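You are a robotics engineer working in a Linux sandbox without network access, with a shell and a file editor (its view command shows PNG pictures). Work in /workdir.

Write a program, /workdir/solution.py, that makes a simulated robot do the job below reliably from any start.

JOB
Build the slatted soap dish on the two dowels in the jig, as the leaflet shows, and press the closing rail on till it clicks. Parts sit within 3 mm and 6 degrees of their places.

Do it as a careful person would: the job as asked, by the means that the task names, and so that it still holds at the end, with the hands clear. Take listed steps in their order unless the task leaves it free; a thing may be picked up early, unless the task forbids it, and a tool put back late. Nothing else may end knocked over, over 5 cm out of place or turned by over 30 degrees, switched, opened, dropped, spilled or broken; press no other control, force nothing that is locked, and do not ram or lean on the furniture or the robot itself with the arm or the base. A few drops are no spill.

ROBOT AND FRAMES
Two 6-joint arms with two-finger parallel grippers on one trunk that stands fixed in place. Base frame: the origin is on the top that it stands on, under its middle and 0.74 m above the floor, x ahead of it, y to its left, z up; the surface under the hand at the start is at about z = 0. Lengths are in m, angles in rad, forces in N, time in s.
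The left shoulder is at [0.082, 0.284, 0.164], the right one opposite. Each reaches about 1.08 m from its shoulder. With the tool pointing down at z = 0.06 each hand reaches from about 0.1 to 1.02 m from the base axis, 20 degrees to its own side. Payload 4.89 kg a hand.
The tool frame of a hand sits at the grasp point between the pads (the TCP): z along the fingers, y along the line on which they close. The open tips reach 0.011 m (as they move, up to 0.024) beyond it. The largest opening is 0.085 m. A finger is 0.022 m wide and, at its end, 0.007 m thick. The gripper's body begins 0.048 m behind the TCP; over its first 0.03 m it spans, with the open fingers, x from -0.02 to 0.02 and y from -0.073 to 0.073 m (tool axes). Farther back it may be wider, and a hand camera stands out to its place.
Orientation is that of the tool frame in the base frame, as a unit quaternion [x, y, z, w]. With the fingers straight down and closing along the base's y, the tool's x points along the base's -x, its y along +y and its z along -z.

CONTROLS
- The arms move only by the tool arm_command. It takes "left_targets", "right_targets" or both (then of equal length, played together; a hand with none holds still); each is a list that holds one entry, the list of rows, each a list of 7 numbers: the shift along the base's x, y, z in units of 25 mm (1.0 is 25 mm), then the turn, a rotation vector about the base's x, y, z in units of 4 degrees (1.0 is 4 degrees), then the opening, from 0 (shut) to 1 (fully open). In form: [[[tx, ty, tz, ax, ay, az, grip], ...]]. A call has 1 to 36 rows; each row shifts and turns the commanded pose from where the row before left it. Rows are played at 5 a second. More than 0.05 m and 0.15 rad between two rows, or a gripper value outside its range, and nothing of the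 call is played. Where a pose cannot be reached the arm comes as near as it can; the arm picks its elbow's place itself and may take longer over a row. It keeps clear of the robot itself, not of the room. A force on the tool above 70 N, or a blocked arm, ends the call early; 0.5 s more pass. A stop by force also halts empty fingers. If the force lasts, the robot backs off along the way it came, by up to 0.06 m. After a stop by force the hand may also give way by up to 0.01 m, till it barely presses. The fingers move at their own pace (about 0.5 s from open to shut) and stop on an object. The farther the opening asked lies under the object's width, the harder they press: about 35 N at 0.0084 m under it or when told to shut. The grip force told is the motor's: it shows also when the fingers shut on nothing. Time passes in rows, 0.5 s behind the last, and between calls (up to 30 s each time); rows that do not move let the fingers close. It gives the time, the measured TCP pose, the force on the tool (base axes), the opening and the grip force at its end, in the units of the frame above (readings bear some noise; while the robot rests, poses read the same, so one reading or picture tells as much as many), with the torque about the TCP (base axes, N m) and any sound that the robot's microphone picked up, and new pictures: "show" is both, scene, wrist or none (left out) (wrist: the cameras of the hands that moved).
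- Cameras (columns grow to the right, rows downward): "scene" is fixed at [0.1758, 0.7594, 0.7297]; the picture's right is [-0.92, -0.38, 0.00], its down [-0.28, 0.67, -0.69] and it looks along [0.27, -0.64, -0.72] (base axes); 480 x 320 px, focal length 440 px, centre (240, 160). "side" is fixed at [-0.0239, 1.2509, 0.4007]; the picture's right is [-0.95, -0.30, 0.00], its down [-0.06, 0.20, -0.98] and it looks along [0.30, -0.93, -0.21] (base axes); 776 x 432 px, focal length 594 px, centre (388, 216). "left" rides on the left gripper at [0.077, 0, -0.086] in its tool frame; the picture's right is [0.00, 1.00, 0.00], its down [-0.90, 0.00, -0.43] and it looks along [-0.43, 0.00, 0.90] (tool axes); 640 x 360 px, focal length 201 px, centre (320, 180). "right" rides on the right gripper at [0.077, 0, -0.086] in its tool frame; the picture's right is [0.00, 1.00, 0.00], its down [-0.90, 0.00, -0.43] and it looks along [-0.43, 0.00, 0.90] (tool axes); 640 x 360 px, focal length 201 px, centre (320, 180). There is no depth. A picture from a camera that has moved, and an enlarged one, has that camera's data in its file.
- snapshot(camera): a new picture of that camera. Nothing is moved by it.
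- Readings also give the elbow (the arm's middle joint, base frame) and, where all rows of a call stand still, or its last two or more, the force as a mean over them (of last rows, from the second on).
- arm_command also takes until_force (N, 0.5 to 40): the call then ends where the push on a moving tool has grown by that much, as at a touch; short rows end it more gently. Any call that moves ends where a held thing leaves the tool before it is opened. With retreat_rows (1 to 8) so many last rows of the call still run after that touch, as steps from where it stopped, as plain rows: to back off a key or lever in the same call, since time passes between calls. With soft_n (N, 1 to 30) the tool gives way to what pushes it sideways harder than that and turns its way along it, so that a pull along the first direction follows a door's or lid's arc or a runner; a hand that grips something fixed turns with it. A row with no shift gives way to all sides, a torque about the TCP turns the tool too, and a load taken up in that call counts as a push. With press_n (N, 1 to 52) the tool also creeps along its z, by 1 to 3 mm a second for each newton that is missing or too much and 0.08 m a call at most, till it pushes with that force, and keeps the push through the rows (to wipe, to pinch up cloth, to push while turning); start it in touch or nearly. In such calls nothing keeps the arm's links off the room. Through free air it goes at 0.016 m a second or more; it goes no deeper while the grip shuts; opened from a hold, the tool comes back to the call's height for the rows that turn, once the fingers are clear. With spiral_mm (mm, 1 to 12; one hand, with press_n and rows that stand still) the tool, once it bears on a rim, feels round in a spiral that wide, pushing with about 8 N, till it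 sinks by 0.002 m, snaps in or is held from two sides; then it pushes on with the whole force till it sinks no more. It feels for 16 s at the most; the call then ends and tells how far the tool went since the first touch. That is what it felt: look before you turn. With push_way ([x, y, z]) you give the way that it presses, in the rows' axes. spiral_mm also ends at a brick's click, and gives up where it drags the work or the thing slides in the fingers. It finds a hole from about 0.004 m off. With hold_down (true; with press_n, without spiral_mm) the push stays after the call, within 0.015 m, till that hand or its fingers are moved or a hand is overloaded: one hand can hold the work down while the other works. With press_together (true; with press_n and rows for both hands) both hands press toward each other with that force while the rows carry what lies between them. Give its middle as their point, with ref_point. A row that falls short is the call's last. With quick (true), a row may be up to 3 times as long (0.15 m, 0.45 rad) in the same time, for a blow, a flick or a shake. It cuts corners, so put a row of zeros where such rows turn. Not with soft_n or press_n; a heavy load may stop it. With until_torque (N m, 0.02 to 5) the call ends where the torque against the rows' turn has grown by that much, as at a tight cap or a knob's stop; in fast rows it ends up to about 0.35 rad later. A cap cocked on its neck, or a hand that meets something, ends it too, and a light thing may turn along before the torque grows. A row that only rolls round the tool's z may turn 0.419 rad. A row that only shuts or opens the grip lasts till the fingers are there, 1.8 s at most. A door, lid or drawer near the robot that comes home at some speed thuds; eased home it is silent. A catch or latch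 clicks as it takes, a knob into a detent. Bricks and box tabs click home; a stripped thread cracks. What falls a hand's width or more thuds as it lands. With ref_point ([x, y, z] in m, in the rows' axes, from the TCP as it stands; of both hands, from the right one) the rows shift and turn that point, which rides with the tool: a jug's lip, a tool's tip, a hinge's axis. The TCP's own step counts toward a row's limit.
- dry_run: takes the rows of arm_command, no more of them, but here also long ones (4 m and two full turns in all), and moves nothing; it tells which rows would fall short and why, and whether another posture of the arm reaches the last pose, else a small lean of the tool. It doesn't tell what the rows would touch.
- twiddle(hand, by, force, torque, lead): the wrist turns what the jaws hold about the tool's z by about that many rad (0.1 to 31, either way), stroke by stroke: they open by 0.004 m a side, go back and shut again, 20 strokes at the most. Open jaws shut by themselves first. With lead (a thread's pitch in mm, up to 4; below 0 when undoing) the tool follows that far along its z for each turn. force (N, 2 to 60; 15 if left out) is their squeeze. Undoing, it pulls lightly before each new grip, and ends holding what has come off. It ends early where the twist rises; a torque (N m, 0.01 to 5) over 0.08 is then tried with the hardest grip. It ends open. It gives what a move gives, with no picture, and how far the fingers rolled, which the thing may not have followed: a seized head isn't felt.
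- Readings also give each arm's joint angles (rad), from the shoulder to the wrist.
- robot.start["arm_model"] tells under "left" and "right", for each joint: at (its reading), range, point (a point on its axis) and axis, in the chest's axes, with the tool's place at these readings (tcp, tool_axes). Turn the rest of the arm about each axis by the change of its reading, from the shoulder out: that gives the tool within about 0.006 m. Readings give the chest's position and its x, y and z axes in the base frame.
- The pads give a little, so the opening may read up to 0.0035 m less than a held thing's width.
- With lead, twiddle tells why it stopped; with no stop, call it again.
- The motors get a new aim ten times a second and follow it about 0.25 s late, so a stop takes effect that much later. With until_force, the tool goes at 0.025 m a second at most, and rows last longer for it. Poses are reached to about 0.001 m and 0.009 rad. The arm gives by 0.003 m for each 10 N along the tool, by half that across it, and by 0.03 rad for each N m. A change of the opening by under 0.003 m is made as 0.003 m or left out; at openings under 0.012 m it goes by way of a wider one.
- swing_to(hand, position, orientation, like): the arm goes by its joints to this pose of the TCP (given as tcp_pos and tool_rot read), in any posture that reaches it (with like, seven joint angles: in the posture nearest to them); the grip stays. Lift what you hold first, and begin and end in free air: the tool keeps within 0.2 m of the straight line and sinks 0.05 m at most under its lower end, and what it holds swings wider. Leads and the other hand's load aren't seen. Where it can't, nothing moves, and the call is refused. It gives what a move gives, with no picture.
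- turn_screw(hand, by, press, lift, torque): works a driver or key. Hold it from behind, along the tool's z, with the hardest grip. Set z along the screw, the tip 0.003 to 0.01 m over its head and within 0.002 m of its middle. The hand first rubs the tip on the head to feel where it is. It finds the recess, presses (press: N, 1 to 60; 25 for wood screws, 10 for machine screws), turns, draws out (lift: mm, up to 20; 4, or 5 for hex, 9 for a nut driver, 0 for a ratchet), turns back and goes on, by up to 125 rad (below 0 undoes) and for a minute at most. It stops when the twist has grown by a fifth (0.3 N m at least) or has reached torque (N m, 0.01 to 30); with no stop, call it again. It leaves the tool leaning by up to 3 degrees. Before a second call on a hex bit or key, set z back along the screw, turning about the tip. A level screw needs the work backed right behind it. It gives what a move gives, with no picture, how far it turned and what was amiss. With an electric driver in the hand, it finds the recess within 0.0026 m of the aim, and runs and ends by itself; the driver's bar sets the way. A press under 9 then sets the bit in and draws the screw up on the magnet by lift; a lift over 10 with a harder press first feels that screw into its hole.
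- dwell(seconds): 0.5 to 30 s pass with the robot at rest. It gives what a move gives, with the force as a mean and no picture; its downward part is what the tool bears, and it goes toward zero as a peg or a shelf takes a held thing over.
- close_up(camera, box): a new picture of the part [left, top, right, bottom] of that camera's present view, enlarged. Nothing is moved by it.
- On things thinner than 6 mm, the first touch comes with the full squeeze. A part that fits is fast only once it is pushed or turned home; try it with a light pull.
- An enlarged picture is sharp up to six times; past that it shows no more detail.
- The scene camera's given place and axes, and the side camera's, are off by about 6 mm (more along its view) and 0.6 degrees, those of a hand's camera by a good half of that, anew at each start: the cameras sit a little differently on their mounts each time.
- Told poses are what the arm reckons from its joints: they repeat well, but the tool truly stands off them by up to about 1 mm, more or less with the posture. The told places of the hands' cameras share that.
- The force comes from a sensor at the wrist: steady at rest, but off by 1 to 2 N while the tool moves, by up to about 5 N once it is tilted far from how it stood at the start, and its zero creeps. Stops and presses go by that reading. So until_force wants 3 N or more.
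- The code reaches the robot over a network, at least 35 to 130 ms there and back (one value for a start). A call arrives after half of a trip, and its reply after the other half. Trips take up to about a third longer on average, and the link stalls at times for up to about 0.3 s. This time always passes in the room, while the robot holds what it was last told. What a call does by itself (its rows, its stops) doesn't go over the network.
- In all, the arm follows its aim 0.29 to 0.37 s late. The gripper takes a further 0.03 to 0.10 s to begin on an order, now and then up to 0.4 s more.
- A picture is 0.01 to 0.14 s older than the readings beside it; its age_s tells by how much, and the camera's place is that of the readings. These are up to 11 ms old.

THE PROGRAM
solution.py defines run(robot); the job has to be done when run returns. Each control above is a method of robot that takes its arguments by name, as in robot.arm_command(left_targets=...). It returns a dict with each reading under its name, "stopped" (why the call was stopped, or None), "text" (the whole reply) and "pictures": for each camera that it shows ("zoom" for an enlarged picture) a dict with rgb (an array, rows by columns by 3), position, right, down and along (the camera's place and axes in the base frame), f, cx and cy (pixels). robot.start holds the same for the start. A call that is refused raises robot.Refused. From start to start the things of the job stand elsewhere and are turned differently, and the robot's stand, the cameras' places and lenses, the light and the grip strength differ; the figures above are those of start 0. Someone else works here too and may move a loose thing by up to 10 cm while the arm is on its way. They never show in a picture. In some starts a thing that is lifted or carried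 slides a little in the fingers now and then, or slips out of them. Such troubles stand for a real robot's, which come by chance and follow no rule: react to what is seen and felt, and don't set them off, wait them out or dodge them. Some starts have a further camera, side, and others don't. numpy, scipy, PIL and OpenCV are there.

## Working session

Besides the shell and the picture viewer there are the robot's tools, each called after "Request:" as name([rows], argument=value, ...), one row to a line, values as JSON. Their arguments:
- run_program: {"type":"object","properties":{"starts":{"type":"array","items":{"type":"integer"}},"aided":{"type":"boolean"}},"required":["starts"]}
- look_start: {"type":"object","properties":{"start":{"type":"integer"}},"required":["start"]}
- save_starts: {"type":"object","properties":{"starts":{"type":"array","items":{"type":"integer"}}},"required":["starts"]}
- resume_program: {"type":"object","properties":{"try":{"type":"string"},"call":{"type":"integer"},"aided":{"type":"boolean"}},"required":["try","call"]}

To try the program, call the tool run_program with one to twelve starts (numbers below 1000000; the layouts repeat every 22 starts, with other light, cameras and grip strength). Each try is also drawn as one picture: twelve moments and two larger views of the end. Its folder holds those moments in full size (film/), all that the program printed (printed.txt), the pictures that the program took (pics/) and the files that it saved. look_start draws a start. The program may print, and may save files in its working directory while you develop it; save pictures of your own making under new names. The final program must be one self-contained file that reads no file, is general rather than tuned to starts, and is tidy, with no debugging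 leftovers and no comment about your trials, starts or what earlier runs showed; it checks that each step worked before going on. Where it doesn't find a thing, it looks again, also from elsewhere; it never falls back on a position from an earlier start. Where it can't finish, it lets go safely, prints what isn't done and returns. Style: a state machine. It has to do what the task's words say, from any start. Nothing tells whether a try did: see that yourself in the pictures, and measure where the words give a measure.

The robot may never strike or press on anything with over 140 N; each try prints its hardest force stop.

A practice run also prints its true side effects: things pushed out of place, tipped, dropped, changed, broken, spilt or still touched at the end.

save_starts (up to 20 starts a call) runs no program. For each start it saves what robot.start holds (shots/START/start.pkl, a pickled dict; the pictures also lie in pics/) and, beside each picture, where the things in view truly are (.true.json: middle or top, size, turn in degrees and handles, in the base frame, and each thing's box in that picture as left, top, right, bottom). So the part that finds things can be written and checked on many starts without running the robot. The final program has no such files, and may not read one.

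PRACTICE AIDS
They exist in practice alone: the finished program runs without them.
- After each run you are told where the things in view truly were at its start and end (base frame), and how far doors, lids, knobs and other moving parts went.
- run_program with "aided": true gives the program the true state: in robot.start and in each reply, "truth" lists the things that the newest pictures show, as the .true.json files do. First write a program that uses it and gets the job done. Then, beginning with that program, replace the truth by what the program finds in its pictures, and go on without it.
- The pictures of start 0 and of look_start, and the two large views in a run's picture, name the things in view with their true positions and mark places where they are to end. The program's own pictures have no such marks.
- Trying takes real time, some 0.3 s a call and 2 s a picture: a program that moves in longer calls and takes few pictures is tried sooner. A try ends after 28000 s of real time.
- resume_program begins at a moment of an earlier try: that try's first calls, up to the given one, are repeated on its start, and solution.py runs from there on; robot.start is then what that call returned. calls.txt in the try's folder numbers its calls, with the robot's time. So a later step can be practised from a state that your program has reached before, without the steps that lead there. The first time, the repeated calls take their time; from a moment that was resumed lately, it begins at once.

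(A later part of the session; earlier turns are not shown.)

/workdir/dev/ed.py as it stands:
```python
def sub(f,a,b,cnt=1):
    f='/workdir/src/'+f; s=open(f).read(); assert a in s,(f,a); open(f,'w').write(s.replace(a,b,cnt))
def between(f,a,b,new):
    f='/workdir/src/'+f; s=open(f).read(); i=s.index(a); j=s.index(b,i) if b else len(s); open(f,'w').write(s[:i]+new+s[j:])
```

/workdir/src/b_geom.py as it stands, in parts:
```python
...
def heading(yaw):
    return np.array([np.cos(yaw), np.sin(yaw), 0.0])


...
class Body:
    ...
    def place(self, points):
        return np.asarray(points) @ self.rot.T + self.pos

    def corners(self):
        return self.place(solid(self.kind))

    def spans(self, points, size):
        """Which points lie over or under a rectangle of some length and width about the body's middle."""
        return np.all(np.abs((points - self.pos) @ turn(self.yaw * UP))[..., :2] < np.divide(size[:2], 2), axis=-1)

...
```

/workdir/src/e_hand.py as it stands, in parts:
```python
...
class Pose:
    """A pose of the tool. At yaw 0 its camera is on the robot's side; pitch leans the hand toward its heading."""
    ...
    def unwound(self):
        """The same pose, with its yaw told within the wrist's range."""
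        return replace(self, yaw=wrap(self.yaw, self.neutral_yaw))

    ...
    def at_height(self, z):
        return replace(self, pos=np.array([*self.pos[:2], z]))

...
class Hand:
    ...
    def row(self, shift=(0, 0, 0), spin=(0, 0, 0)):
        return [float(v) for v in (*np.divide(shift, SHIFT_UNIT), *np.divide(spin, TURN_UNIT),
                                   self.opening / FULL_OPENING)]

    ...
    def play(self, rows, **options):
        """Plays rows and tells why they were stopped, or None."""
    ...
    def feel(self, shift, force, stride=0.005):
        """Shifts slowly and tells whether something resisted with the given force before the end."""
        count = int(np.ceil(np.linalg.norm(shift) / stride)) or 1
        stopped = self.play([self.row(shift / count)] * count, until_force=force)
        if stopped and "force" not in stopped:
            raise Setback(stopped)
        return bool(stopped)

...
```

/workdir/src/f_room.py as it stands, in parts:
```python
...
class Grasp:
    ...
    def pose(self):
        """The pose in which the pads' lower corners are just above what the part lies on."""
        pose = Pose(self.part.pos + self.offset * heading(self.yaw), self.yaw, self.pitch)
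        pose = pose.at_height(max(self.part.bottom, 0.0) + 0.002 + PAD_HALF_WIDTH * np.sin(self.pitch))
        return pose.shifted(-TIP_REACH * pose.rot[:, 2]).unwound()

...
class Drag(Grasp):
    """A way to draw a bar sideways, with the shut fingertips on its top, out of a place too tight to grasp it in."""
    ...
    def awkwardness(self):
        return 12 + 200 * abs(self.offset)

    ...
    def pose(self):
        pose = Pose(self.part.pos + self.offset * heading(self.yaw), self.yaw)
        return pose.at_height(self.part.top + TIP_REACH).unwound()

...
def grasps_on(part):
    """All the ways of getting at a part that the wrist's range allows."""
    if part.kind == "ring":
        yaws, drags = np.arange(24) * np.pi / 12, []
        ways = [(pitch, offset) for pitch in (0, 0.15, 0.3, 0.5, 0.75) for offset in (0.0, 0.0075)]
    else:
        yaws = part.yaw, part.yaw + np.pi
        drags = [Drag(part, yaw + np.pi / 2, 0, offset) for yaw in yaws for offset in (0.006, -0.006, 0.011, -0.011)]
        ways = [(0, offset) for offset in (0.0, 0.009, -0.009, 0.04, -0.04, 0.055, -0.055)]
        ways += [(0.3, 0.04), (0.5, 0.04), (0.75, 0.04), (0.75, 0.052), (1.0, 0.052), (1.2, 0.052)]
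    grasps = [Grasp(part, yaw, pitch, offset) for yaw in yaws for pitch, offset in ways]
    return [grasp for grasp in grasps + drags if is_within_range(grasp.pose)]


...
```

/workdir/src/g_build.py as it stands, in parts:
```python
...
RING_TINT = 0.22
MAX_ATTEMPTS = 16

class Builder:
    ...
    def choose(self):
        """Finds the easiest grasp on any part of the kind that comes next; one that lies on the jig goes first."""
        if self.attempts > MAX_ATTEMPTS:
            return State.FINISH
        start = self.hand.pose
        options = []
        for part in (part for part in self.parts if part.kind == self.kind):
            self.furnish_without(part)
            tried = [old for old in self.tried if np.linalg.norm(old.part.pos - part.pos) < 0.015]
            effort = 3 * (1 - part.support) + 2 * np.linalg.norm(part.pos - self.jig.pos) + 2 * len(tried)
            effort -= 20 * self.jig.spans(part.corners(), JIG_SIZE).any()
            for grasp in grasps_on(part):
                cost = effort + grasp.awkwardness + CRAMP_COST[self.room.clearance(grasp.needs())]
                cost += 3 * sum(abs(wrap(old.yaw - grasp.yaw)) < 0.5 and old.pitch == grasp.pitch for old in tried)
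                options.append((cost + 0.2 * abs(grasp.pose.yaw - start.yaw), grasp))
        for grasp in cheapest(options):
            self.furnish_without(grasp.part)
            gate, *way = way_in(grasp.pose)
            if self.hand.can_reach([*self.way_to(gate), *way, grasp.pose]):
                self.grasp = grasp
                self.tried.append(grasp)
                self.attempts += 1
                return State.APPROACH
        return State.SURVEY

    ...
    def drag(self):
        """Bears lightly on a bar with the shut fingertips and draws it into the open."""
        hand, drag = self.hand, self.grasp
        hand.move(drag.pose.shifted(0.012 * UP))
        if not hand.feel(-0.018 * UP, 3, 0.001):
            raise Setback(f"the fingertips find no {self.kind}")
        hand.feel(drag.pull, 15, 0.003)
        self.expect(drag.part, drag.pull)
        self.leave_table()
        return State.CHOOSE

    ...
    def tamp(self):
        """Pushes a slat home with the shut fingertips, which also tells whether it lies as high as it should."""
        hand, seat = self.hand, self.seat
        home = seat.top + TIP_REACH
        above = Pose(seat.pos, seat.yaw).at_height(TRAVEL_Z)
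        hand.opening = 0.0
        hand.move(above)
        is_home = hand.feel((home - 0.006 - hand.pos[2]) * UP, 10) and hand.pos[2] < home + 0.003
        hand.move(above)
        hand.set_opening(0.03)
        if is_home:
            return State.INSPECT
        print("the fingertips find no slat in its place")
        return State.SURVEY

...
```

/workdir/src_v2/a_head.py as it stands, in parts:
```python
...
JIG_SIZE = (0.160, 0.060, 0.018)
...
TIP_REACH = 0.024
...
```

View /tmp/m.png

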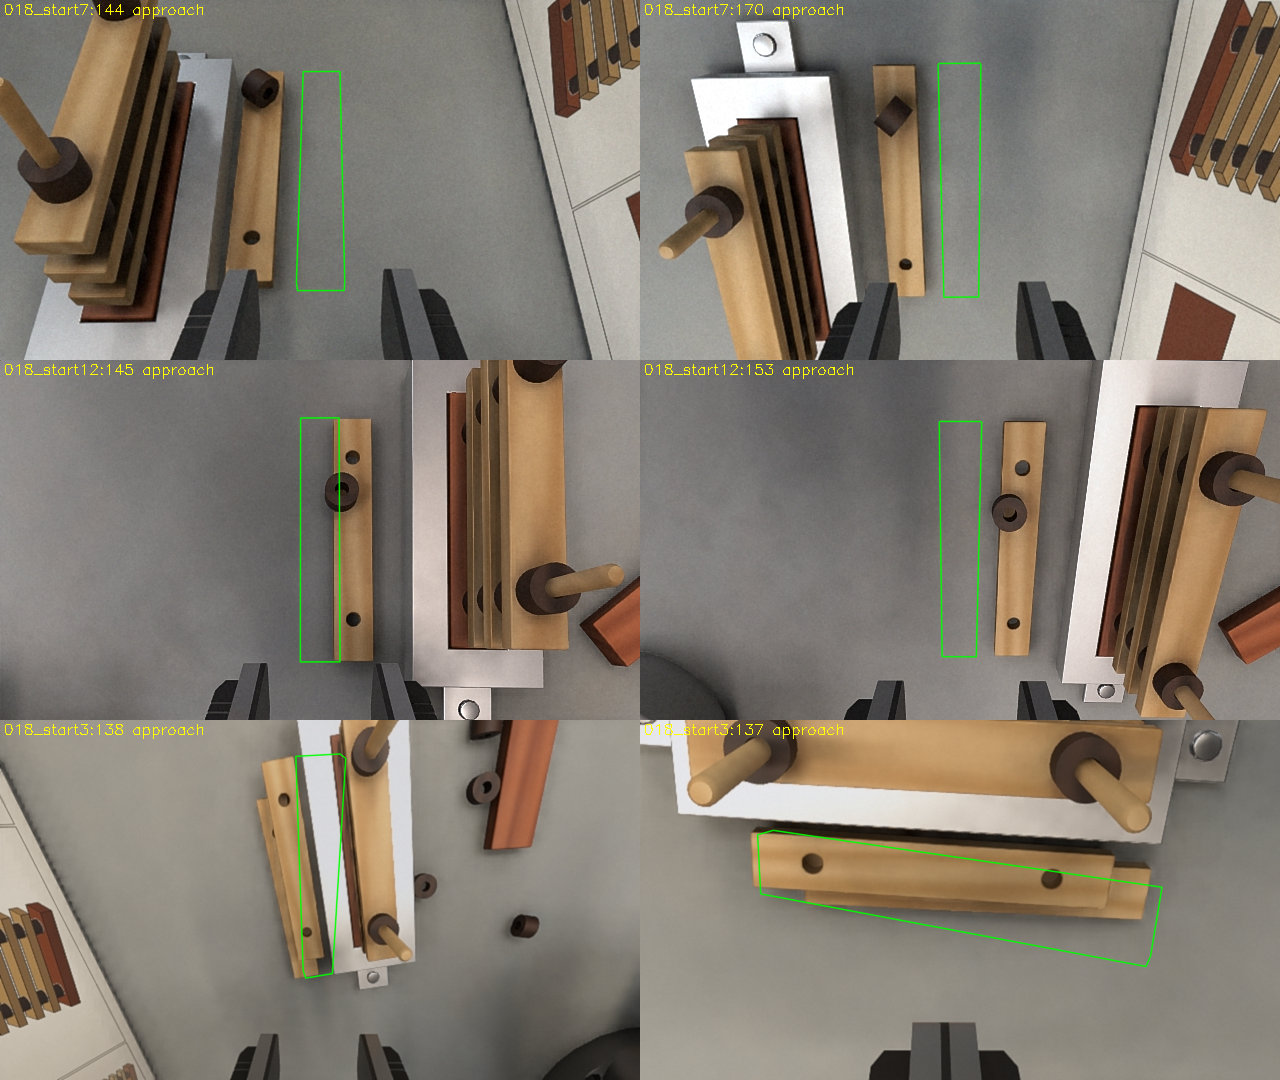

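```bash
cd /workdir; python3 - <<'E'
exec(open('/workdir/dev/ed.py').read())
G='g_build.py';F='f_room.py'
sub(G,'''        hand.feel(drag.pull, 15, 0.003)
''','''        hand.play([hand.row()] * 3 + [hand.row(drag.pull / 10)] * 10, press_n=7)
''')
sub(G,"effort -= 20 * self.jig.spans(part.corners(), JIG_SIZE).any()","effort -= 20 * self.jig.spans(part.corners(), np.add(JIG_SIZE, 0.06)).any()")
sub(G,"one that lies on the jig goes first","one that lies by the jig goes first")
sub(G,"MAX_ATTEMPTS = 16","MAX_ATTEMPTS = 24")
sub(F,'''    opening = 0.0
    is_square = False
''','''    along: float = 0.0
    opening = 0.0
''')
sub(F,"return 12 + 200 * abs(self.offset)","return 12 + 200 * abs(self.offset) + 50 * abs(self.along)")
sub(F,'''        pose = Pose(self.part.pos + self.offset * heading(self.yaw), self.yaw)
        return pose.at_height(self.part.top + TIP_REACH).unwound()''','''        pose = Pose(self.part.place([self.along, 0, 0]) + self.offset * heading(self.yaw), self.yaw)
        return pose.at_height(self.part.top + TIP_REACH).unwound()''')
sub(F,'''        drags = [Drag(part, yaw + np.pi / 2, 0, offset) for yaw in yaws for offset in (0.006, -0.006, 0.011, -0.011)]
''','''        drags = [Drag(part, yaw + np.pi / 2, 0, offset, along) for yaw in yaws
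                 for offset in (0.006, -0.006, 0.011, -0.011) for along in (0.0, 0.02, -0.02, 0.04, -0.04)]
''')
E
./mk.sh dev chaos
```

```text
1512 solution.py
```

Request:
run_program(starts=[7,8,12,3])

```text
start 7: the program ran to its end; ended at 1353 s after 855 calls; force stops 0; side effects: none; picture: runs/019_start7/film.png
truly, at the start (base frame, m): spacer ring middle [0.35, -0.065, 0.005], turned 98.0 degrees; spacer ring middle [0.217, 0.162, 0.005], turned -127.0 degrees; dish slat middle [0.223, 0.249, 0.004], turned 40.0 degrees; spacer ring middle [0.41, 0.166, 0.005], turned 58.0 degrees; spacer ring middle [0.387, -0.068, 0.005], turned -79.0 degrees; dish slat middle [0.449, 0.398, 0.004], turned 175.0 degrees; spacer ring middle [0.317, -0.028, 0.005], turned -127.0 degrees; spacer ring middle [0.435, 0.1, 0.005], turned -110.0 degrees; dish slat middle [0.34, 0.352, 0.004], turned -97.0 degrees; spacer ring middle [0.391, 0.081, 0.005], turned -137.0 degrees; spacer ring middle [0.29, 0.01, 0.005], turned -161.0 degrees; dish slat middle [0.087, 0.271, 0.004], turned 169.0 degrees; spacer ring middle [0.369, -0.137, 0.005], turned -34.0 degrees; spacer ring middle [0.444, 0.011, 0.005], turned 76.0 degrees; closing rail middle [0.254, -0.107, 0.006], turned -76.0 degrees; leaflet middle [0.6, 0.144, 0.133], turned -93.0 degrees
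truly, at the end (base frame, m): spacer ring middle [0.328, 0.159, 0.096], turned 46.0 degrees; spacer ring middle [0.329, 0.08, 0.025], turned -101.0 degrees; dish slat middle [0.328, 0.119, 0.052], turned -90.0 degrees; spacer ring middle [0.328, 0.079, 0.043], turned 104.0 degrees; spacer ring middle [0.328, 0.079, 0.078], turned -75.0 degrees; dish slat middle [0.328, 0.119, 0.034], turned 90.0 degrees; spacer ring middle [0.328, 0.159, 0.061], turned -37.0 degrees; spacer ring middle [0.328, 0.079, 0.061], turned -157.0 degrees; dish slat middle [0.328, 0.119, 0.087], turned 90.0 degrees; spacer ring middle [0.328, 0.159, 0.043], turned 142.0 degrees; spacer ring middle [0.329, 0.159, 0.025], turned 161.0 degrees; dish slat middle [0.328, 0.119, 0.069], turned -90.0 degrees; spacer ring middle [0.328, 0.159, 0.078], turned 57.0 degrees; spacer ring middle [0.315, 0.09, 0.025], turned 176.0 degrees; closing rail middle [0.254, -0.107, 0.006], turned -76.0 degrees; dowelled rail middle [0.328, 0.12, 0.059], turned -90.0 degrees
aim, part 1: staged drop
aim, part 3: staged drop
aim, part 3: staged drop
the fingertips find no slat in its place
aim, part 5: staged drop
aim, part 7: staged drop
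aim, part 9: staged drop
the fingertips find no slat in its place
aim, part 9: staged drop
aim, part 11: staged drop
approach, part 11: the ring is not where it was seen
pick_up, part 11: the fingers met something on their way down
pick_up, part 11: the fingers did not close on the ring
approach, part 11: the ring is not where it was seen
pick_up, part 12: the fingers met something on their way down
aim, part 12: staged drop
aim, part 13: staged drop
pick_up, part 14: the fingers did not close on the ring
approach, part 14: the ring is not where it was seen
no ring can be found or reached
not done: ring, rail not fixed on the dowels

start 8: the program ran to its end; ended at 1346 s after 1016 calls; force stops 0; side effects: none; picture: runs/019_start8/film.png
truly, at the start (base frame, m): spacer ring middle [0.367, -0.049, 0.005], turned 164.0 degrees; spacer ring middle [0.531, -0.083, 0.005], turned 160.0 degrees; dish slat middle [0.459, 0.272, 0.004], turned 63.0 degrees; spacer ring middle [0.075, 0.097, 0.005], turned 84.0 degrees; spacer ring middle [0.237, 0.156, 0.005], turned -6.0 degrees; dish slat middle [0.17, 0.428, 0.004], turned -67.0 degrees; spacer ring middle [0.268, 0.1, 0.005], turned -81.0 degrees; spacer ring middle [0.222, 0.229, 0.005], turned 157.0 degrees; dish slat middle [0.299, 0.39, 0.004], turned -77.0 degrees; spacer ring middle [0.377, 0.405, 0.005], turned 97.0 degrees; spacer ring middle [0.139, 0.186, 0.005], turned 155.0 degrees; dish slat middle [0.449, 0.504, 0.004], turned -54.0 degrees; spacer ring middle [0.395, 0.163, 0.005], turned -120.0 degrees; spacer ring middle [0.457, -0.033, 0.005], turned 179.0 degrees; closing rail middle [0.39, 0.052, 0.006], turned -147.0 degrees; leaflet middle [0.628, 0.247, 0.133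], turned -92.0 degrees
truly, at the end (base frame, m): spacer ring middle [0.328, 0.26, 0.061], turned -128.0 degrees; dish slat middle [0.328, 0.22, 0.052], turned -90.0 degrees; spacer ring middle [0.328, 0.18, 0.025], turned -87.0 degrees; dish slat middle [0.328, 0.22, 0.087], turned 90.0 degrees; spacer ring middle [0.328, 0.26, 0.043], turned -157.0 degrees; spacer ring middle [0.327, 0.18, 0.096], turned 141.0 degrees; dish slat middle [0.328, 0.22, 0.069], turned -90.0 degrees; spacer ring middle [0.328, 0.26, 0.096], turned -124.0 degrees; dish slat middle [0.328, 0.22, 0.034], turned -90.0 degrees; spacer ring middle [0.328, 0.259, 0.025], turned -136.0 degrees; spacer ring middle [0.328, 0.18, 0.061], turned 178.0 degrees; closing rail middle [0.354, 0.204, 0.06], turned 145.0 degrees; dowelled rail middle [0.328, 0.22, 0.059], turned -90.0 degrees; leaflet middle [0.628, 0.247, 0.133], turned -92.0 degrees; letter a block middle [0.366, -0.126, 0.02], turned -90.0 degrees; letter l block middle [0.31, -0.126, 0.02], turned -90.0 degrees
pick_up, part 2: the fingers did not close on the ring
aim, part 2: staged drop
the ring is not on the dowels
aim, part 3: staged drop
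the fingertips find no slat in its place
aim, part 3: staged drop
aim, part 4: staged drop
aim, part 5: staged drop
aim, part 6: staged drop
the fingertips find no slat in its place
approach, part 6: the slat is not where it was seen
aim, part 6: staged drop
aim, part 9: staged drop
the fingertips find no slat in its place
aim, part 9: staged drop
aim, part 12: staged drop
the fingertips find no slat in its place
aim, part 12: staged drop
aim, part 15: staged drop
the rail is not on the dowels
no rail can be found or reached
not done: rail not fixed on the dowels

start 12: the program ran to its end; ended at 1295 s after 917 calls; force stops 0; side effects: none; picture: runs/019_start12/film.png
truly, at the start (base frame, m): spacer ring middle [0.198, 0.17, 0.005], turned 19.0 degrees; spacer ring middle [0.397, -0.026, 0.005], turned -129.0 degrees; dish slat middle [0.117, 0.311, 0.004], turned -173.0 degrees; spacer ring middle [0.288, -0.165, 0.005], turned 130.0 degrees; spacer ring middle [0.148, 0.134, 0.005], turned 135.0 degrees; dish slat middle [0.307, 0.343, 0.004], turned -87.0 degrees; spacer ring middle [0.256, -0.063, 0.005], turned -97.0 degrees; spacer ring middle [0.296, -0.024, 0.005], turned -57.0 degrees; dish slat middle [0.398, 0.217, 0.004], turned -50.0 degrees; spacer ring middle [0.339, -0.139, 0.005], turned -151.0 degrees; spacer ring middle [0.211, -0.041, 0.005], turned -35.0 degrees; dish slat middle [0.139, 0.058, 0.004], turned -170.0 degrees; spacer ring middle [0.201, -0.119, 0.005], turned -100.0 degrees; spacer ring middle [0.286, 0.234, 0.005], turned -149.0 degrees; closing rail middle [0.389, 0.099, 0.006], turned 39.0 degrees; leaflet middle [0.568, 0.05, 0.133], turned -93.0 degrees
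truly, at the end (base frame, m): spacer ring middle [0.278, 0.08, 0.025], turned 29.0 degrees; spacer ring middle [0.278, 0.08, 0.061], turned -128.0 degrees; dish slat middle [0.278, 0.12, 0.052], turned 90.0 degrees; spacer ring middle [0.279, 0.16, 0.096], turned -33.0 degrees; spacer ring middle [0.279, 0.08, 0.096], turned -171.0 degrees; dish slat middle [0.278, 0.12, 0.034], turned -90.0 degrees; spacer ring middle [0.278, 0.16, 0.061], turned -98.0 degrees; spacer ring middle [0.278, 0.16, 0.043], turned 90.0 degrees; dish slat middle [0.279, 0.12, 0.069], turned 90.0 degrees; spacer ring middle [0.279, 0.08, 0.078], turned -87.0 degrees; spacer ring middle [0.278, 0.08, 0.043], turned -32.0 degrees; dish slat middle [0.279, 0.12, 0.087], turned 90.0 degrees; spacer ring middle [0.279, 0.16, 0.078], turned -14.0 degrees; spacer ring middle [0.279, 0.16, 0.025], turned -43.0 degrees; closing rail middle [0.278, 0.12, 0.109], turned 90.0 degrees; dowelled rail middle [0.278, 0.12, 0.059], turned -90.0 degrees
aim, part 3: staged drop
pick_up, part 3: the fingers met something on their way down
aim, part 3: staged drop
pick_up, part 6: the fingers met something on their way down
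pick_up, part 6: the fingers met something on their way down
pick_up, part 6: the fingers met something on their way down
aim, part 6: staged drop
aim, part 6: staged drop
aim, part 7: staged drop
the slat has slid in the fingers
aim, part 9: staged drop
pick_up, part 9: the fingers met something on their way down
aim, part 11: staged drop
aim, part 12: staged drop
pick_up, part 12: stopped in row 4 (left hand): the held thing left the tool; the commanded pose is now the measured one
aim, part 12: staged drop
the slat has slid in the fingers
aim, part 13: staged drop
aim, part 15: staged drop
the soap dish is built

start 3: the program ran to its end; ended at 1986 s after 1232 calls; force stops 0; side effects: none; picture: runs/019_start3/film.png
truly, at the start (base frame, m): spacer ring middle [0.361, 0.205, 0.005], turned -22.0 degrees; spacer ring middle [0.236, -0.038, 0.005], turned 154.0 degrees; dish slat middle [0.21, 0.445, 0.004], turned -154.0 degrees; spacer ring middle [0.357, 0.353, 0.005], turned 84.0 degrees; spacer ring middle [0.194, 0.03, 0.005], turned -175.0 degrees; dish slat middle [0.081, 0.26, 0.004], turned -29.0 degrees; spacer ring middle [0.39, 0.279, 0.005], turned -39.0 degrees; spacer ring middle [0.362, 0.073, 0.005], turned -97.0 degrees; dish slat middle [0.308, 0.392, 0.004], turned -103.0 degrees; spacer ring middle [0.369, 0.125, 0.005], turned -162.0 degrees; spacer ring middle [0.404, 0.193, 0.005], turned 12.0 degrees; dish slat middle [0.472, 0.452, 0.004], turned -81.0 degrees; spacer ring middle [0.319, 0.008, 0.005], turned -177.0 degrees; spacer ring middle [0.009, 0.093, 0.005], turned -136.0 degrees; closing rail middle [0.177, 0.124, 0.006], turned 84.0 degrees; leaflet middle [0.583, 0.161, 0.133], turned -89.0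 degrees
truly, at the end (base frame, m): spacer ring middle [0.278, 0.13, 0.043], turned 23.0 degrees; spacer ring middle [0.278, 0.21, 0.061], turned 157.0 degrees; dish slat middle [0.278, 0.17, 0.052], turned 90.0 degrees; spacer ring middle [0.278, 0.13, 0.078], turned 175.0 degrees; spacer ring middle [0.278, 0.13, 0.061], turned -8.0 degrees; dish slat middle [0.278, 0.169, 0.069], turned -90.0 degrees; spacer ring middle [0.24, 0.211, 0.005], turned 168.0 degrees; spacer ring middle [0.279, 0.21, 0.025], turned -100.0 degrees; dish slat middle [0.185, 0.181, 0.004], turned -91.0 degrees; spacer ring middle [0.279, 0.13, 0.025], turned 139.0 degrees; spacer ring middle [0.278, 0.21, 0.043], turned 22.0 degrees; dish slat middle [0.278, 0.17, 0.034], turned -90.0 degrees; spacer ring middle [0.188, 0.136, 0.015], turned -163.0 degrees; spacer ring middle [0.278, 0.21, 0.078], turned -172.0 degrees; closing rail middle [0.161, 0.124, 0.006], turned 89.0 degrees; leaflet middle [0.583, 0.161, 0.133], turned -89.0 degrees
aim, part 3: staged drop
the fingertips find no slat in its place
aim, part 3: staged drop
aim, part 4: staged drop
the ring is not on the dowels
pick_up, part 4: the fingers met something on their way down
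pick_up, part 4: the fingers met something on their way down
pick_up, part 4: the fingers met something on their way down
pick_up, part 5: the fingers met something on their way down
pick_up, part 5: the fingers met something on their way down
pick_up, part 5: the fingers met something on their way down
aim, part 5: staged drop
pick_up, part 7: the fingers met something on their way down
pick_up, part 7: the fingers met something on their way down
pick_up, part 7: the fingers met something on their way down
aim, part 7: staged drop
pick_up, part 8: the fingers met something on their way down
pick_up, part 8: the fingers met something on their way down
pick_up, part 8: the fingers met something on their way down
aim, part 8: staged drop
pick_up, part 8: the fingers met something on their way down
aim, part 9: staged drop
pick_up, part 9: the fingers did not close on the slat
aim, part 9: staged drop
the fingertips find no slat in its place
pick_up, part 10: the fingers met something on their way down
pick_up, part 10: the fingers met something on their way down
pick_up, part 10: the fingers met something on their way down
pick_up, part 11: the fingers met something on their way down
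pick_up, part 11: the fingers met something on their way down
pick_up, part 11: the fingers met something on their way down
pick_up, part 11: the fingers met something on their way down
approach, part 11: the ring is not where it was seen
aim, part 11: staged drop
pick_up, part 11: the fingers met something on their way down
approach, part 12: the slat is not where it was seen
not done: slat, ring, ring, rail not fixed on the dowels
```

```bash
cd /workdir; cat > dev/lg.sh <<'E'
#!/bin/sh
# compact log: lg.sh run from-pattern count
awk -v p="$2" '$0~p{c=1} c' runs/$1/log.txt | grep -vE "dry|^    (ring|slat|rail) \[.*sup [0-9.]+$|jig jig|settle" | awk '/== (survey|search_jig)/{s=1; print; next} /^==/{s=0} s&&/^  #/&&!/pic/{next} s&&/pic/{printf "p%s ", $3; next} {print}' | sed -E 's/; the commanded.*//; s/stopped in row ([0-9]+) \(left hand\): the force on the tool changed by/STOP\1/; s/  +/ /g' | cut -c1-135 | head -$3
E
chmod +x dev/lg.sh; grep -B8 "met something" runs/019_start3/log.txt | grep -E "pic|Grasp|until" | sed -E 's/stopped in row ([0-9]+) \(left hand\): the force on the tool changed by/STOP\1/; s/  +/ /g' | cut -c1-150 | head -18;  grep -B8 "met something" runs/019_start12/log.txt | grep -E "pic|Grasp|until" | sed -E 's/stopped in row ([0-9]+) \(left hand\): the force on the tool changed by/STOP\1/; s/  +/ /g' | cut -c1-150 | head -20
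```

```text
 #187 pic 59
 Grasp ring [230.82 211.01 5. ] yaw -0.9 tilt 0.0 sup 1.00 yaw 0 pitch 0.15 off 0.000
== pick_up step 3 att 3
 #189 t342.2 l n=4 {'until_force': 6} [234.9 211.9 33.3] F [-0.1, -1.2, 2.3] w 0.0288 STOP4 as much as was asked; the commanded pose now li 
PRINT pick_up, part 4: the fingers met something on their way down
 #206 pic 66
 Grasp ring [230.86 211.11 5. ] yaw -2.1 tilt 0.0 sup 1.00 yaw 0 pitch 0.15 off 0.000
== pick_up step 3 att 5
 #208 t375.6 l n=5 {'until_force': 6} [235. 211.9 33.5] F [0.2, -1.4, 2.2] w 0.0288 STOP5 as much as was asked; the commanded pose now li 
PRINT pick_up, part 4: the fingers met something on their way down
 #225 pic 73
 Grasp ring [230.82 211.3 5. ] yaw -3.2 tilt 0.0 sup 1.00 yaw 0 pitch 0.15 off 0.000
== pick_up step 3 att 7
 #227 t406.7 l n=5 {'until_force': 6} [234.6 211.5 33.4] F [0.1, -1.5, 1.9] w 0.0288 STOP5 as much as was asked; the commanded pose now li 
PRINT pick_up, part 4: the fingers met something on their way down
 #264 pic 84
 Grasp ring [230.55 211.32 5. ] yaw 2.6 tilt 0.0 sup 1.00 yaw 0 pitch 0.15 off 0.000
== pick_up step 4 att 1
 Grasp slat [138.66 56.61 4. ] yaw 9.8 tilt 0.0 sup 0.91 yaw 10 pitch 0.00 off 0.000
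 #99 pic 38
 Grasp slat [139.76 56.92 4. ] yaw 9.6 tilt 0.0 sup 0.87 yaw 10 pitch 0.00 off 0.000
== pick_up step 2 att 3
 #101 t175.0 l n=4 {'until_force': 6} [138.8 56.9 39.6] F [-0.1, -0.4, 1.4] w 0.032 STOP3 as much as was asked; the commanded pose now li 
PRINT pick_up, part 3: the fingers met something on their way down
 Grasp slat [138.84 56.62 4. ] yaw 9.7 tilt 0.0 sup 0.89 yaw 10 pitch 0.00 off 0.000
 #211 pic 69
 Grasp slat [139.55 57.07 4. ] yaw 9.6 tilt 0.0 sup 0.87 yaw 10 pitch 0.00 off 0.000
== pick_up step 5 att 1
 #213 t340.3 l n=4 {'until_force': 6} [139.4 57. 39.8] F [0.4, -1.5, 1.6] w 0.0317 STOP3 as much as was asked; the commanded pose now li 
PRINT pick_up, part 6: the fingers met something on their way down
 Grasp slat [138.52 56.83 4. ] yaw 9.8 tilt 0.0 sup 0.88 yaw -170 pitch 0.00 off 0.000
 #232 pic 78
 Grasp slat [138.71 56.99 4. ] yaw 9.6 tilt 0.0 sup 0.87 yaw -170 pitch 0.00 off 0.000
== pick_up step 5 att 3
 #234 t374.1 l n=4 {'until_force': 6} [138.6 57.6 39.7] F [0.5, -1.6, 3.1] w 0.0317 STOP3 as much as was asked; the commanded pose now li 
PRINT pick_up, part 6: the fingers met something on their way down
 Grasp slat [139.6 57.24 4. ] yaw 9.7 tilt 0.0 sup 0.93 yaw 10 pitch 0.00 off 0.000
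 #253 pic 87
```

```bash
cd /workdir && cat mk.sh && wc -l src/*.py && ls dev runs | head -100
```

```text
#!/bin/sh
# ./mk.sh -> final program;  ./mk.sh dev -> with logging hooks
cd /workdir
cat src/[a-y]_*.py > solution.py
for h in "$@"; do cat dev/hook_$h.py >> solution.py; done
python3 -m py_compile solution.py && wc -l solution.py
   36 src/a_head.py
  135 src/b_geom.py
  186 src/c_edges.py
  217 src/d_find.py
  175 src/e_hand.py
  184 src/f_room.py
  488 src/g_build.py
 1421 total
dev:
cases.py
e1.py
e2.py
e3.py
e4.py
e5.py
e6.py
e7.py
ed.py
hook_chaos.py
hook_dev.py
hook_probe.py
lg.sh
lib0.py
load.py
mkres.py
t_ab.py
t_ab2.py
t_app.py
t_cal.py
t_cand.py
t_col.py
t_con.py
t_find.py
t_ins.py
t_m.py
t_pitch.py
t_s.py
t_shape.py
t_shape2.py
t_shape3.py
t_str.py
t_sur.py
t_tab.py
t_x.py

runs:
003_start0
004_start0
005_start0
006_start6
007_start6
008_start6
009_start0
009_start1
009_start10
009_start11
009_start2
009_start3
009_start4
009_start5
009_start6
009_start7
009_start8
009_start9
010_start8
011_start0
012_start0
013_start1
013_start2
013_start3
013_start4
013_start5
013_start6
014_start0
015_start4
015_start6
016_start12
016_start3
016_start7
016_start8
017_start116
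017_start117
017_start118
017_start119
017_start120
017_start121
017_start122
017_start124
018_start12
018_start3
018_start7
018_start8
019_start12
019_start3
019_start7
019_start8
```

```bash
cd /workdir && cat src/a_head.py src/b_geom.py src/c_edges.py
```

```text
"""Builds the slatted soap dish on the two dowels in the jig."""
from dataclasses import dataclass, replace
from enum import Enum, auto
from functools import lru_cache

import cv2
import numpy as np
from scipy.ndimage import gaussian_filter1d, map_coordinates
from scipy.spatial.transform import Rotation

# The kit (m). The long axis of a bar is its x, its holes run along its z.
SIZE = {"ring": (0.016, 0.016, 0.010), "slat": (0.120, 0.019, 0.008), "rail": (0.120, 0.026, 0.012)}
LEAFLET_ORDER = ["ring", "ring", "slat"] * 4 + ["ring", "ring", "rail"]
BASE_TOP = 0.020
DOWEL_OFFSET = 0.040
DOWEL_RADIUS = 0.003
DOWEL_LENGTH = 0.091
DOWEL_TIP_RADIUS = 0.002
DOWEL_TAPER = 0.002
DOWEL_TOP = BASE_TOP + DOWEL_LENGTH
JIG_SIZE = (0.160, 0.060, 0.018)
JIG_TABS = (0.200, 0.024, 0.012)

# The robot; the hand in its tool frame.
ARM_BASE = np.array([0.06, 0.42, 0.0])
WRIST_OFFSET = 0.134
FULL_OPENING = 0.085
TIP_REACH = 0.024
PAD_HALF_WIDTH = 0.011
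PALM = 0.048
SHIFT_UNIT, TURN_UNIT = 0.025, np.radians(4)
SHIFT_STEP, TURN_STEP = 0.001, 0.009
TRAVEL_Z, HIGH_Z = 0.150, 0.320
CAMERA_AT = np.array([0.0769, 0.0, -0.0865])
CAMERA_AXES = np.array([[0.0, -0.90257, -0.43054], [1.0, 0.0, 0.0], [0.0, -0.43054, 0.90257]])
UP = np.array([0.0, 0.0, 1.0])


# ---------------------------------------------------------------- geometry

def turn(vector):
    """The rotation matrix of a rotation vector."""
    return cv2.Rodrigues(np.asarray(vector, float))[0]


def turn_between(new, old):
    """The rotation vector that carries one orientation into another."""
    return Rotation.from_matrix(new @ old.T).as_rotvec()


def heading(yaw):
    return np.array([np.cos(yaw), np.sin(yaw), 0.0])


def wrap(angle, centre=0.0, period=2 * np.pi):
    """The equivalent of an angle that lies nearest to centre."""
    return centre + (angle - centre + period / 2) % period - period / 2


def circle(radius, z, count=40):
    a = np.linspace(0, 2 * np.pi, count, endpoint=False)
    return np.column_stack([radius * np.cos(a), radius * np.sin(a), np.full(count, z)])


def box(size):
    return np.array([[x, y, z] for x in (-0.5, 0.5) for y in (-0.5, 0.5) for z in (-0.5, 0.5)]) * size


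def solid(kind):
    """The corners of a part's convex shape, about its middle."""
    length, width, height = SIZE[kind]
    if kind == "ring":
        return np.vstack([circle(width / 2, -height / 2), circle(width / 2, height / 2)])
    return box((length, width, height))


def base_solid():
    """What shows of the base rail above the jig, about the middle of its top."""
    height = BASE_TOP - JIG_SIZE[2]
    return box((*SIZE["rail"][:2], height)) - height / 2 * UP


def dowel_solid(side):
    """A dowel, about the middle of the base rail's top."""
    rims = [circle(DOWEL_RADIUS, 0.0), circle(DOWEL_RADIUS, DOWEL_LENGTH - DOWEL_TAPER),
            circle(DOWEL_TIP_RADIUS, DOWEL_LENGTH)]
    return np.vstack(rims) + [side * DOWEL_OFFSET, 0, 0]


def frame_corners():
    """The corners of the base rail and of both its dowels."""
    return np.vstack([base_solid(), dowel_solid(-1), dowel_solid(1)])


@dataclass
class Body:
    """A rigid thing and its pose in the base frame."""
    kind: str
    pos: np.ndarray
    rot: np.ndarray
    support: float = 0.0

    @property
    def yaw(self):
        """The heading of a bar, or of the hole of a ring that lies on its side."""
        axis = self.rot[:, 2 if self.kind == "ring" and self.is_tipped else 0]
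        return np.arctan2(axis[1], axis[0])

    @property
    def is_tipped(self):
        """Whether a ring lies on its side, or a bar on its edge."""
        return abs(self.rot[2, 2]) < 0.5

    @property
    def slopes(self):
        """Whether one end of a bar is clearly higher than the other."""
        return abs(self.rot[2, 0]) > 0.05

    @property
    def lies_level(self):
        """Whether a part lies flat on the table itself."""
        return self.top < SIZE[self.kind][2] + 0.001

    @property
    def bottom(self):
        return self.corners()[:, 2].min()

    @property
    def top(self):
        return self.corners()[:, 2].max()

    def place(self, points):
        return np.asarray(points) @ self.rot.T + self.pos

    def corners(self):
        return self.place(solid(self.kind))

    def spans(self, points, size):
        """Which points lie over or under a rectangle of some length and width about the body's middle."""
        return np.all(np.abs((points - self.pos) @ turn(self.yaw * UP))[..., :2] < np.divide(size[:2], 2), axis=-1)

    def moved(self, step):
        """The body shifted by step[:3] and turned about its middle by step[3:]."""
        return replace(self, pos=self.pos + step[:3], rot=turn(step[3:]) @ self.rot)


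@dataclass
class Camera:
    """A pinhole camera; the columns of axes are the picture's right, down and along."""
    pos: np.ndarray
    axes: np.ndarray
    f: float
    centre: np.ndarray

    def corrected(self, mount):
        """The camera shifted by mount[:3] and turned by mount[3:], both in its own axes."""
        return replace(self, pos=self.pos + self.axes @ mount[:3], axes=self.axes @ turn(mount[3:]))

    def project(self, points):
        local = (np.asarray(points) - self.pos) @ self.axes
        return self.centre + self.f * local[..., :2] / np.maximum(local[..., 2:], 1e-3)

    def on_plane(self, pixels, z):
        """Where the lines of sight through the pixels meet the level plane at height z."""
        xy = (np.asarray(pixels, float) - self.centre) / self.f
        rays = np.concatenate([xy, np.ones_like(xy[..., :1])], -1) @ self.axes.T
        return self.pos + rays * (z - self.pos[2]) / np.minimum(rays[..., 2:], -1e-3)

    def scale(self, point):
        """Pixels to the metre at a point."""
        return self.f / max((point - self.pos) @ self.axes[:, 2], 1e-3)


# ---------------------------------------------------------------- outlines in pictures

class View:
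    """A picture, white-balanced on its grey surfaces, with the camera that took it."""

    def __init__(self, picture, mount):
        axes = np.column_stack([picture["right"], picture["down"], picture["along"]])
        self.told = Camera(np.array(picture["position"], float), Rotation.from_matrix(axes).as_matrix(),
                           picture["f"], np.array([picture["cx"], picture["cy"]]) - 0.5)
        self.camera = self.told.corrected(mount)
        rgb = cv2.GaussianBlur(picture["rgb"].astype(np.float32), (0, 0), 0.7)
        sample = rgb[::4, ::4].reshape(-1, 3)
        grey = sample[(np.ptp(sample, axis=1) < 0.25 * sample.max(1)) & (sample.min(1) > 50)]
        white = np.median(grey, axis=0) if len(grey) > 100 else np.full(3, 128.0, np.float32)
        self.rgb = rgb / white
        red, green, blue = cv2.split(self.rgb)
        self.warmth = (red - blue) / (red + green + blue + 0.15)
        self.darkness = -0.25 * np.log(red + 0.25)
        self.yellowness = (green - blue) / np.maximum(red - blue, 0.02)

    def contrast(self, kind):
        """An image in which a thing of this kind is brighter than what lies round it."""
        return self.darkness + 2 * np.minimum(self.warmth, 0.1) if kind == "ring" else self.warmth

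    def contains(self, pixels, margin=0.0):
        high = np.array(self.rgb.shape[1::-1]) - 1 - margin
        return np.all((pixels >= margin) & (pixels <= high), axis=-1)


def sample(image, pixels):
    return map_coordinates(image, [pixels[..., 1], pixels[..., 0]], order=1, mode="nearest")


def hull_of(pixels):
    return cv2.convexHull(pixels.astype(np.float32), returnPoints=False)[:, 0]


def covered(pixels, corners, margin=0.0):
    """Which pixels lie within the convex hull of some corner pixels, widened by a margin."""
    hull = corners[hull_of(corners)]
    sides = np.roll(hull, -1, 0) - hull
    normals = np.column_stack([sides[:, 1], -sides[:, 0]]) / (np.linalg.norm(sides, axis=1)[:, None] + 1e-9)
    return np.all(pixels @ normals.T - np.sum(hull * normals, 1) < margin, axis=-1)


def silhouette(camera, body, corners):
    """Evenly spaced points (body frame) on a convex solid's outline, and its outward normals in the picture."""
    pixels = camera.project(body.place(corners))
    first = hull_of(pixels)
    second = np.roll(first, -1)
    sides = pixels[second] - pixels[first]
    lengths = np.linalg.norm(sides, axis=1) + 1e-9
    ends = np.cumsum(lengths)
    count = int(np.clip(ends[-1] / 2.5, 24, 300))
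    along = (np.arange(count) + 0.5) / count * ends[-1]
    side = np.searchsorted(ends, along)
    share = (1 - (ends[side] - along) / lengths[side])[:, None]
    normals = np.column_stack([sides[side, 1], -sides[side, 0]]) / lengths[side, None]
    return corners[first[side]] * (1 - share) + corners[second[side]] * share, normals


@dataclass
class Edges:
    """Points of a body's outline, each with the edge that was found for it in a picture."""
    points: np.ndarray
    normals: np.ndarray
    found: np.ndarray
    clear: np.ndarray

    def misfit(self, camera, body, halo):
        """How far the outline lies outside the edges (m), given how far blur makes the thing seem to reach."""
        gaps = np.sum((camera.project(body.place(self.points)) - self.found) * self.normals, 1)
        return gaps / camera.scale(body.pos) + halo


def find_edges(image, camera, body, points, normals, reach):
    """Looks along each normal, as far as reach (m), for the step from the thing to its background."""
    pixels = camera.project(body.place(points))
    span = max(reach * camera.scale(body.pos), 2.0)
    offsets = np.arange(-np.ceil(span) - 3, np.ceil(span) + 3.1, 0.5)
    lines = pixels[:, None] + offsets[None, :, None] * normals[:, None]
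    tangents = normals[:, None, ::-1] * [1, -1]
    profiles = np.mean([sample(image, lines + t * tangents) for t in (-1.2, 0.0, 1.2)], axis=0)
    slopes = -2 * gaussian_filter1d(profiles, 1.6, axis=1, order=1, mode="nearest")
    preference = np.where(np.abs(offsets) <= span, 1 - 0.5 * (offsets / span) ** 2, 0)
    best = np.clip(np.argmax(slopes * preference, axis=1), 1, len(offsets) - 2)
    before, peak, after = (slopes[np.arange(len(best)), best + k] for k in (-1, 0, 1))
    shift = np.clip(0.5 * (before - after) / np.minimum(before - 2 * peak + after, -1e-9), -1, 1)
    found = pixels + (offsets[best] + 0.5 * shift)[:, None] * normals
    return Edges(points, normals, found, peak > 0.008)


def solve(residuals, count, tolerance, prior):
    """Robust least squares over count small parameters, which prior (1 / their spread) holds near zero."""
    x = np.zeros(count)
    base = residuals(x)
    jacobian = np.column_stack([(residuals(step) - base) / 1e-5 for step in np.eye(count) * 1e-5])
    for _ in range(5):
        gaps = base + jacobian @ x
        weights = 1 / (1 + (gaps / tolerance) ** 2) ** 2 / tolerance ** 2
        normal = jacobian.T @ (jacobian * weights[:, None]) + np.diag(np.square(prior))
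        x = -np.linalg.solve(normal, jacobian.T @ (weights * base))
    return x


def trace_part(view, part, reach, shown=None):
    """The edges of a part; shown tells which points (base frame) nothing hides."""
    points, normals = silhouette(view.camera, part, solid(part.kind))
    keep = view.contains(view.camera.project(part.place(points)), 2)
    if shown is not None:
        keep &= shown(part.place(points))
    return find_edges(view.contrast(part.kind), view.camera, part, points[keep], normals[keep], reach)


def trace_jig(view, jig, reach):
    """The edges of the base rail and its dowels."""
    camera = view.camera
    solids = [base_solid(), dowel_solid(-1), dowel_solid(1)]
    margin = 0.002 * camera.scale(jig.pos)
    points, normals = [], []
    for corners in solids:
        rim, outward = silhouette(camera, jig, corners)
        pixels = camera.project(jig.place(rim))
        keep = view.contains(pixels, 2)
        for other in solids:
            if other is not corners:
                keep &= ~covered(pixels, camera.project(jig.place(other)), margin)
        points.append(rim[keep])
        normals.append(outward[keep])
    return find_edges(view.warmth, camera, jig, np.vstack(points), np.vstack(normals), reach)


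def fit(body, views, trace, freedom, reaches):
    """Fits a body's pose to its edges in the views.

    The rows of freedom are the motions (shift, turn) that are open to it, each as large as
    it is likely to be. The result's support is the share of its outline that the edges bear out.
    """
    freedom = np.asarray(freedom, float)
    sizes = np.linalg.norm(freedom, axis=1)
    ways = freedom / sizes[:, None]
    pixel = 1 / min(view.camera.scale(body.pos) for view in views)
    for reach in reaches:
        edges = [(view.camera, trace(view, body, reach)) for view in views]
        if sum(e.clear.sum() for _, e in edges) < 10:
            return replace(body, support=0.0)

        def residuals(x):
            trial = body.moved(x[1:] @ ways)
            return np.concatenate([e.misfit(camera, trial, x[0])[e.clear] for camera, e in edges])

        step = solve(residuals, len(ways) + 1, max(reach / 2.5, 0.6 * pixel), 1 / np.append(0.3 * pixel, sizes))
        body, halo = body.moved(step[1:] @ ways), np.clip(step[0], -0.5 * pixel, 1.3 * pixel)
    near = [e.clear & (np.abs(e.misfit(camera, body, halo)) < max(0.0004, pixel)) for camera, e in edges]
    return replace(body, support=float(np.concatenate(near).mean()))


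ANY_WAY = np.diag([0.01, 0.01, 0.01, 0.05, 0.05, 0.2])
UPRIGHT = ANY_WAY[[0, 1, 2, 5]]
ON_TABLE = ANY_WAY[[0, 1, 5]]
LEANING = np.diag([0.01, 0.01, 0.01, 0.2, 0.2, 0.2])


def calibrate(views, jig):
    """Finds how the camera sits on its mount, and the jig's pose, from views of the jig from several sides."""
    seen = []
    for view in views:
        own = fit(jig, [view], trace_jig, UPRIGHT, (0.012, 0.008, 0.004, 0.002))
        own = fit(own, [view], trace_jig, ANY_WAY, (0.002, 0.001, 0.0007))
        if own.support > 0.6:
            seen.append((view.told, trace_jig(view, own, 0.0007)))
    if len(seen) < 5:
        return np.zeros(6), replace(jig, support=0.0)
    mount, halo = np.zeros(6), 0.0
    for tolerance in (0.01, 0.003, 0.001, 0.0005, 0.0004):

        def residuals(x):
            trial = jig.moved(x[6:12])
            return np.concatenate([e.misfit(told.corrected(mount + x[:6]), trial, halo + x[12])[e.clear]
                                   for told, e in seen])

        step = solve(residuals, 13, tolerance, np.full(13, 20.0))
        mount, jig, halo = mount + step[:6], jig.moved(step[6:12]), halo + step[12]
    return mount, replace(jig, support=float(np.mean(np.abs(residuals(np.zeros(13))) < 0.0005)))
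```

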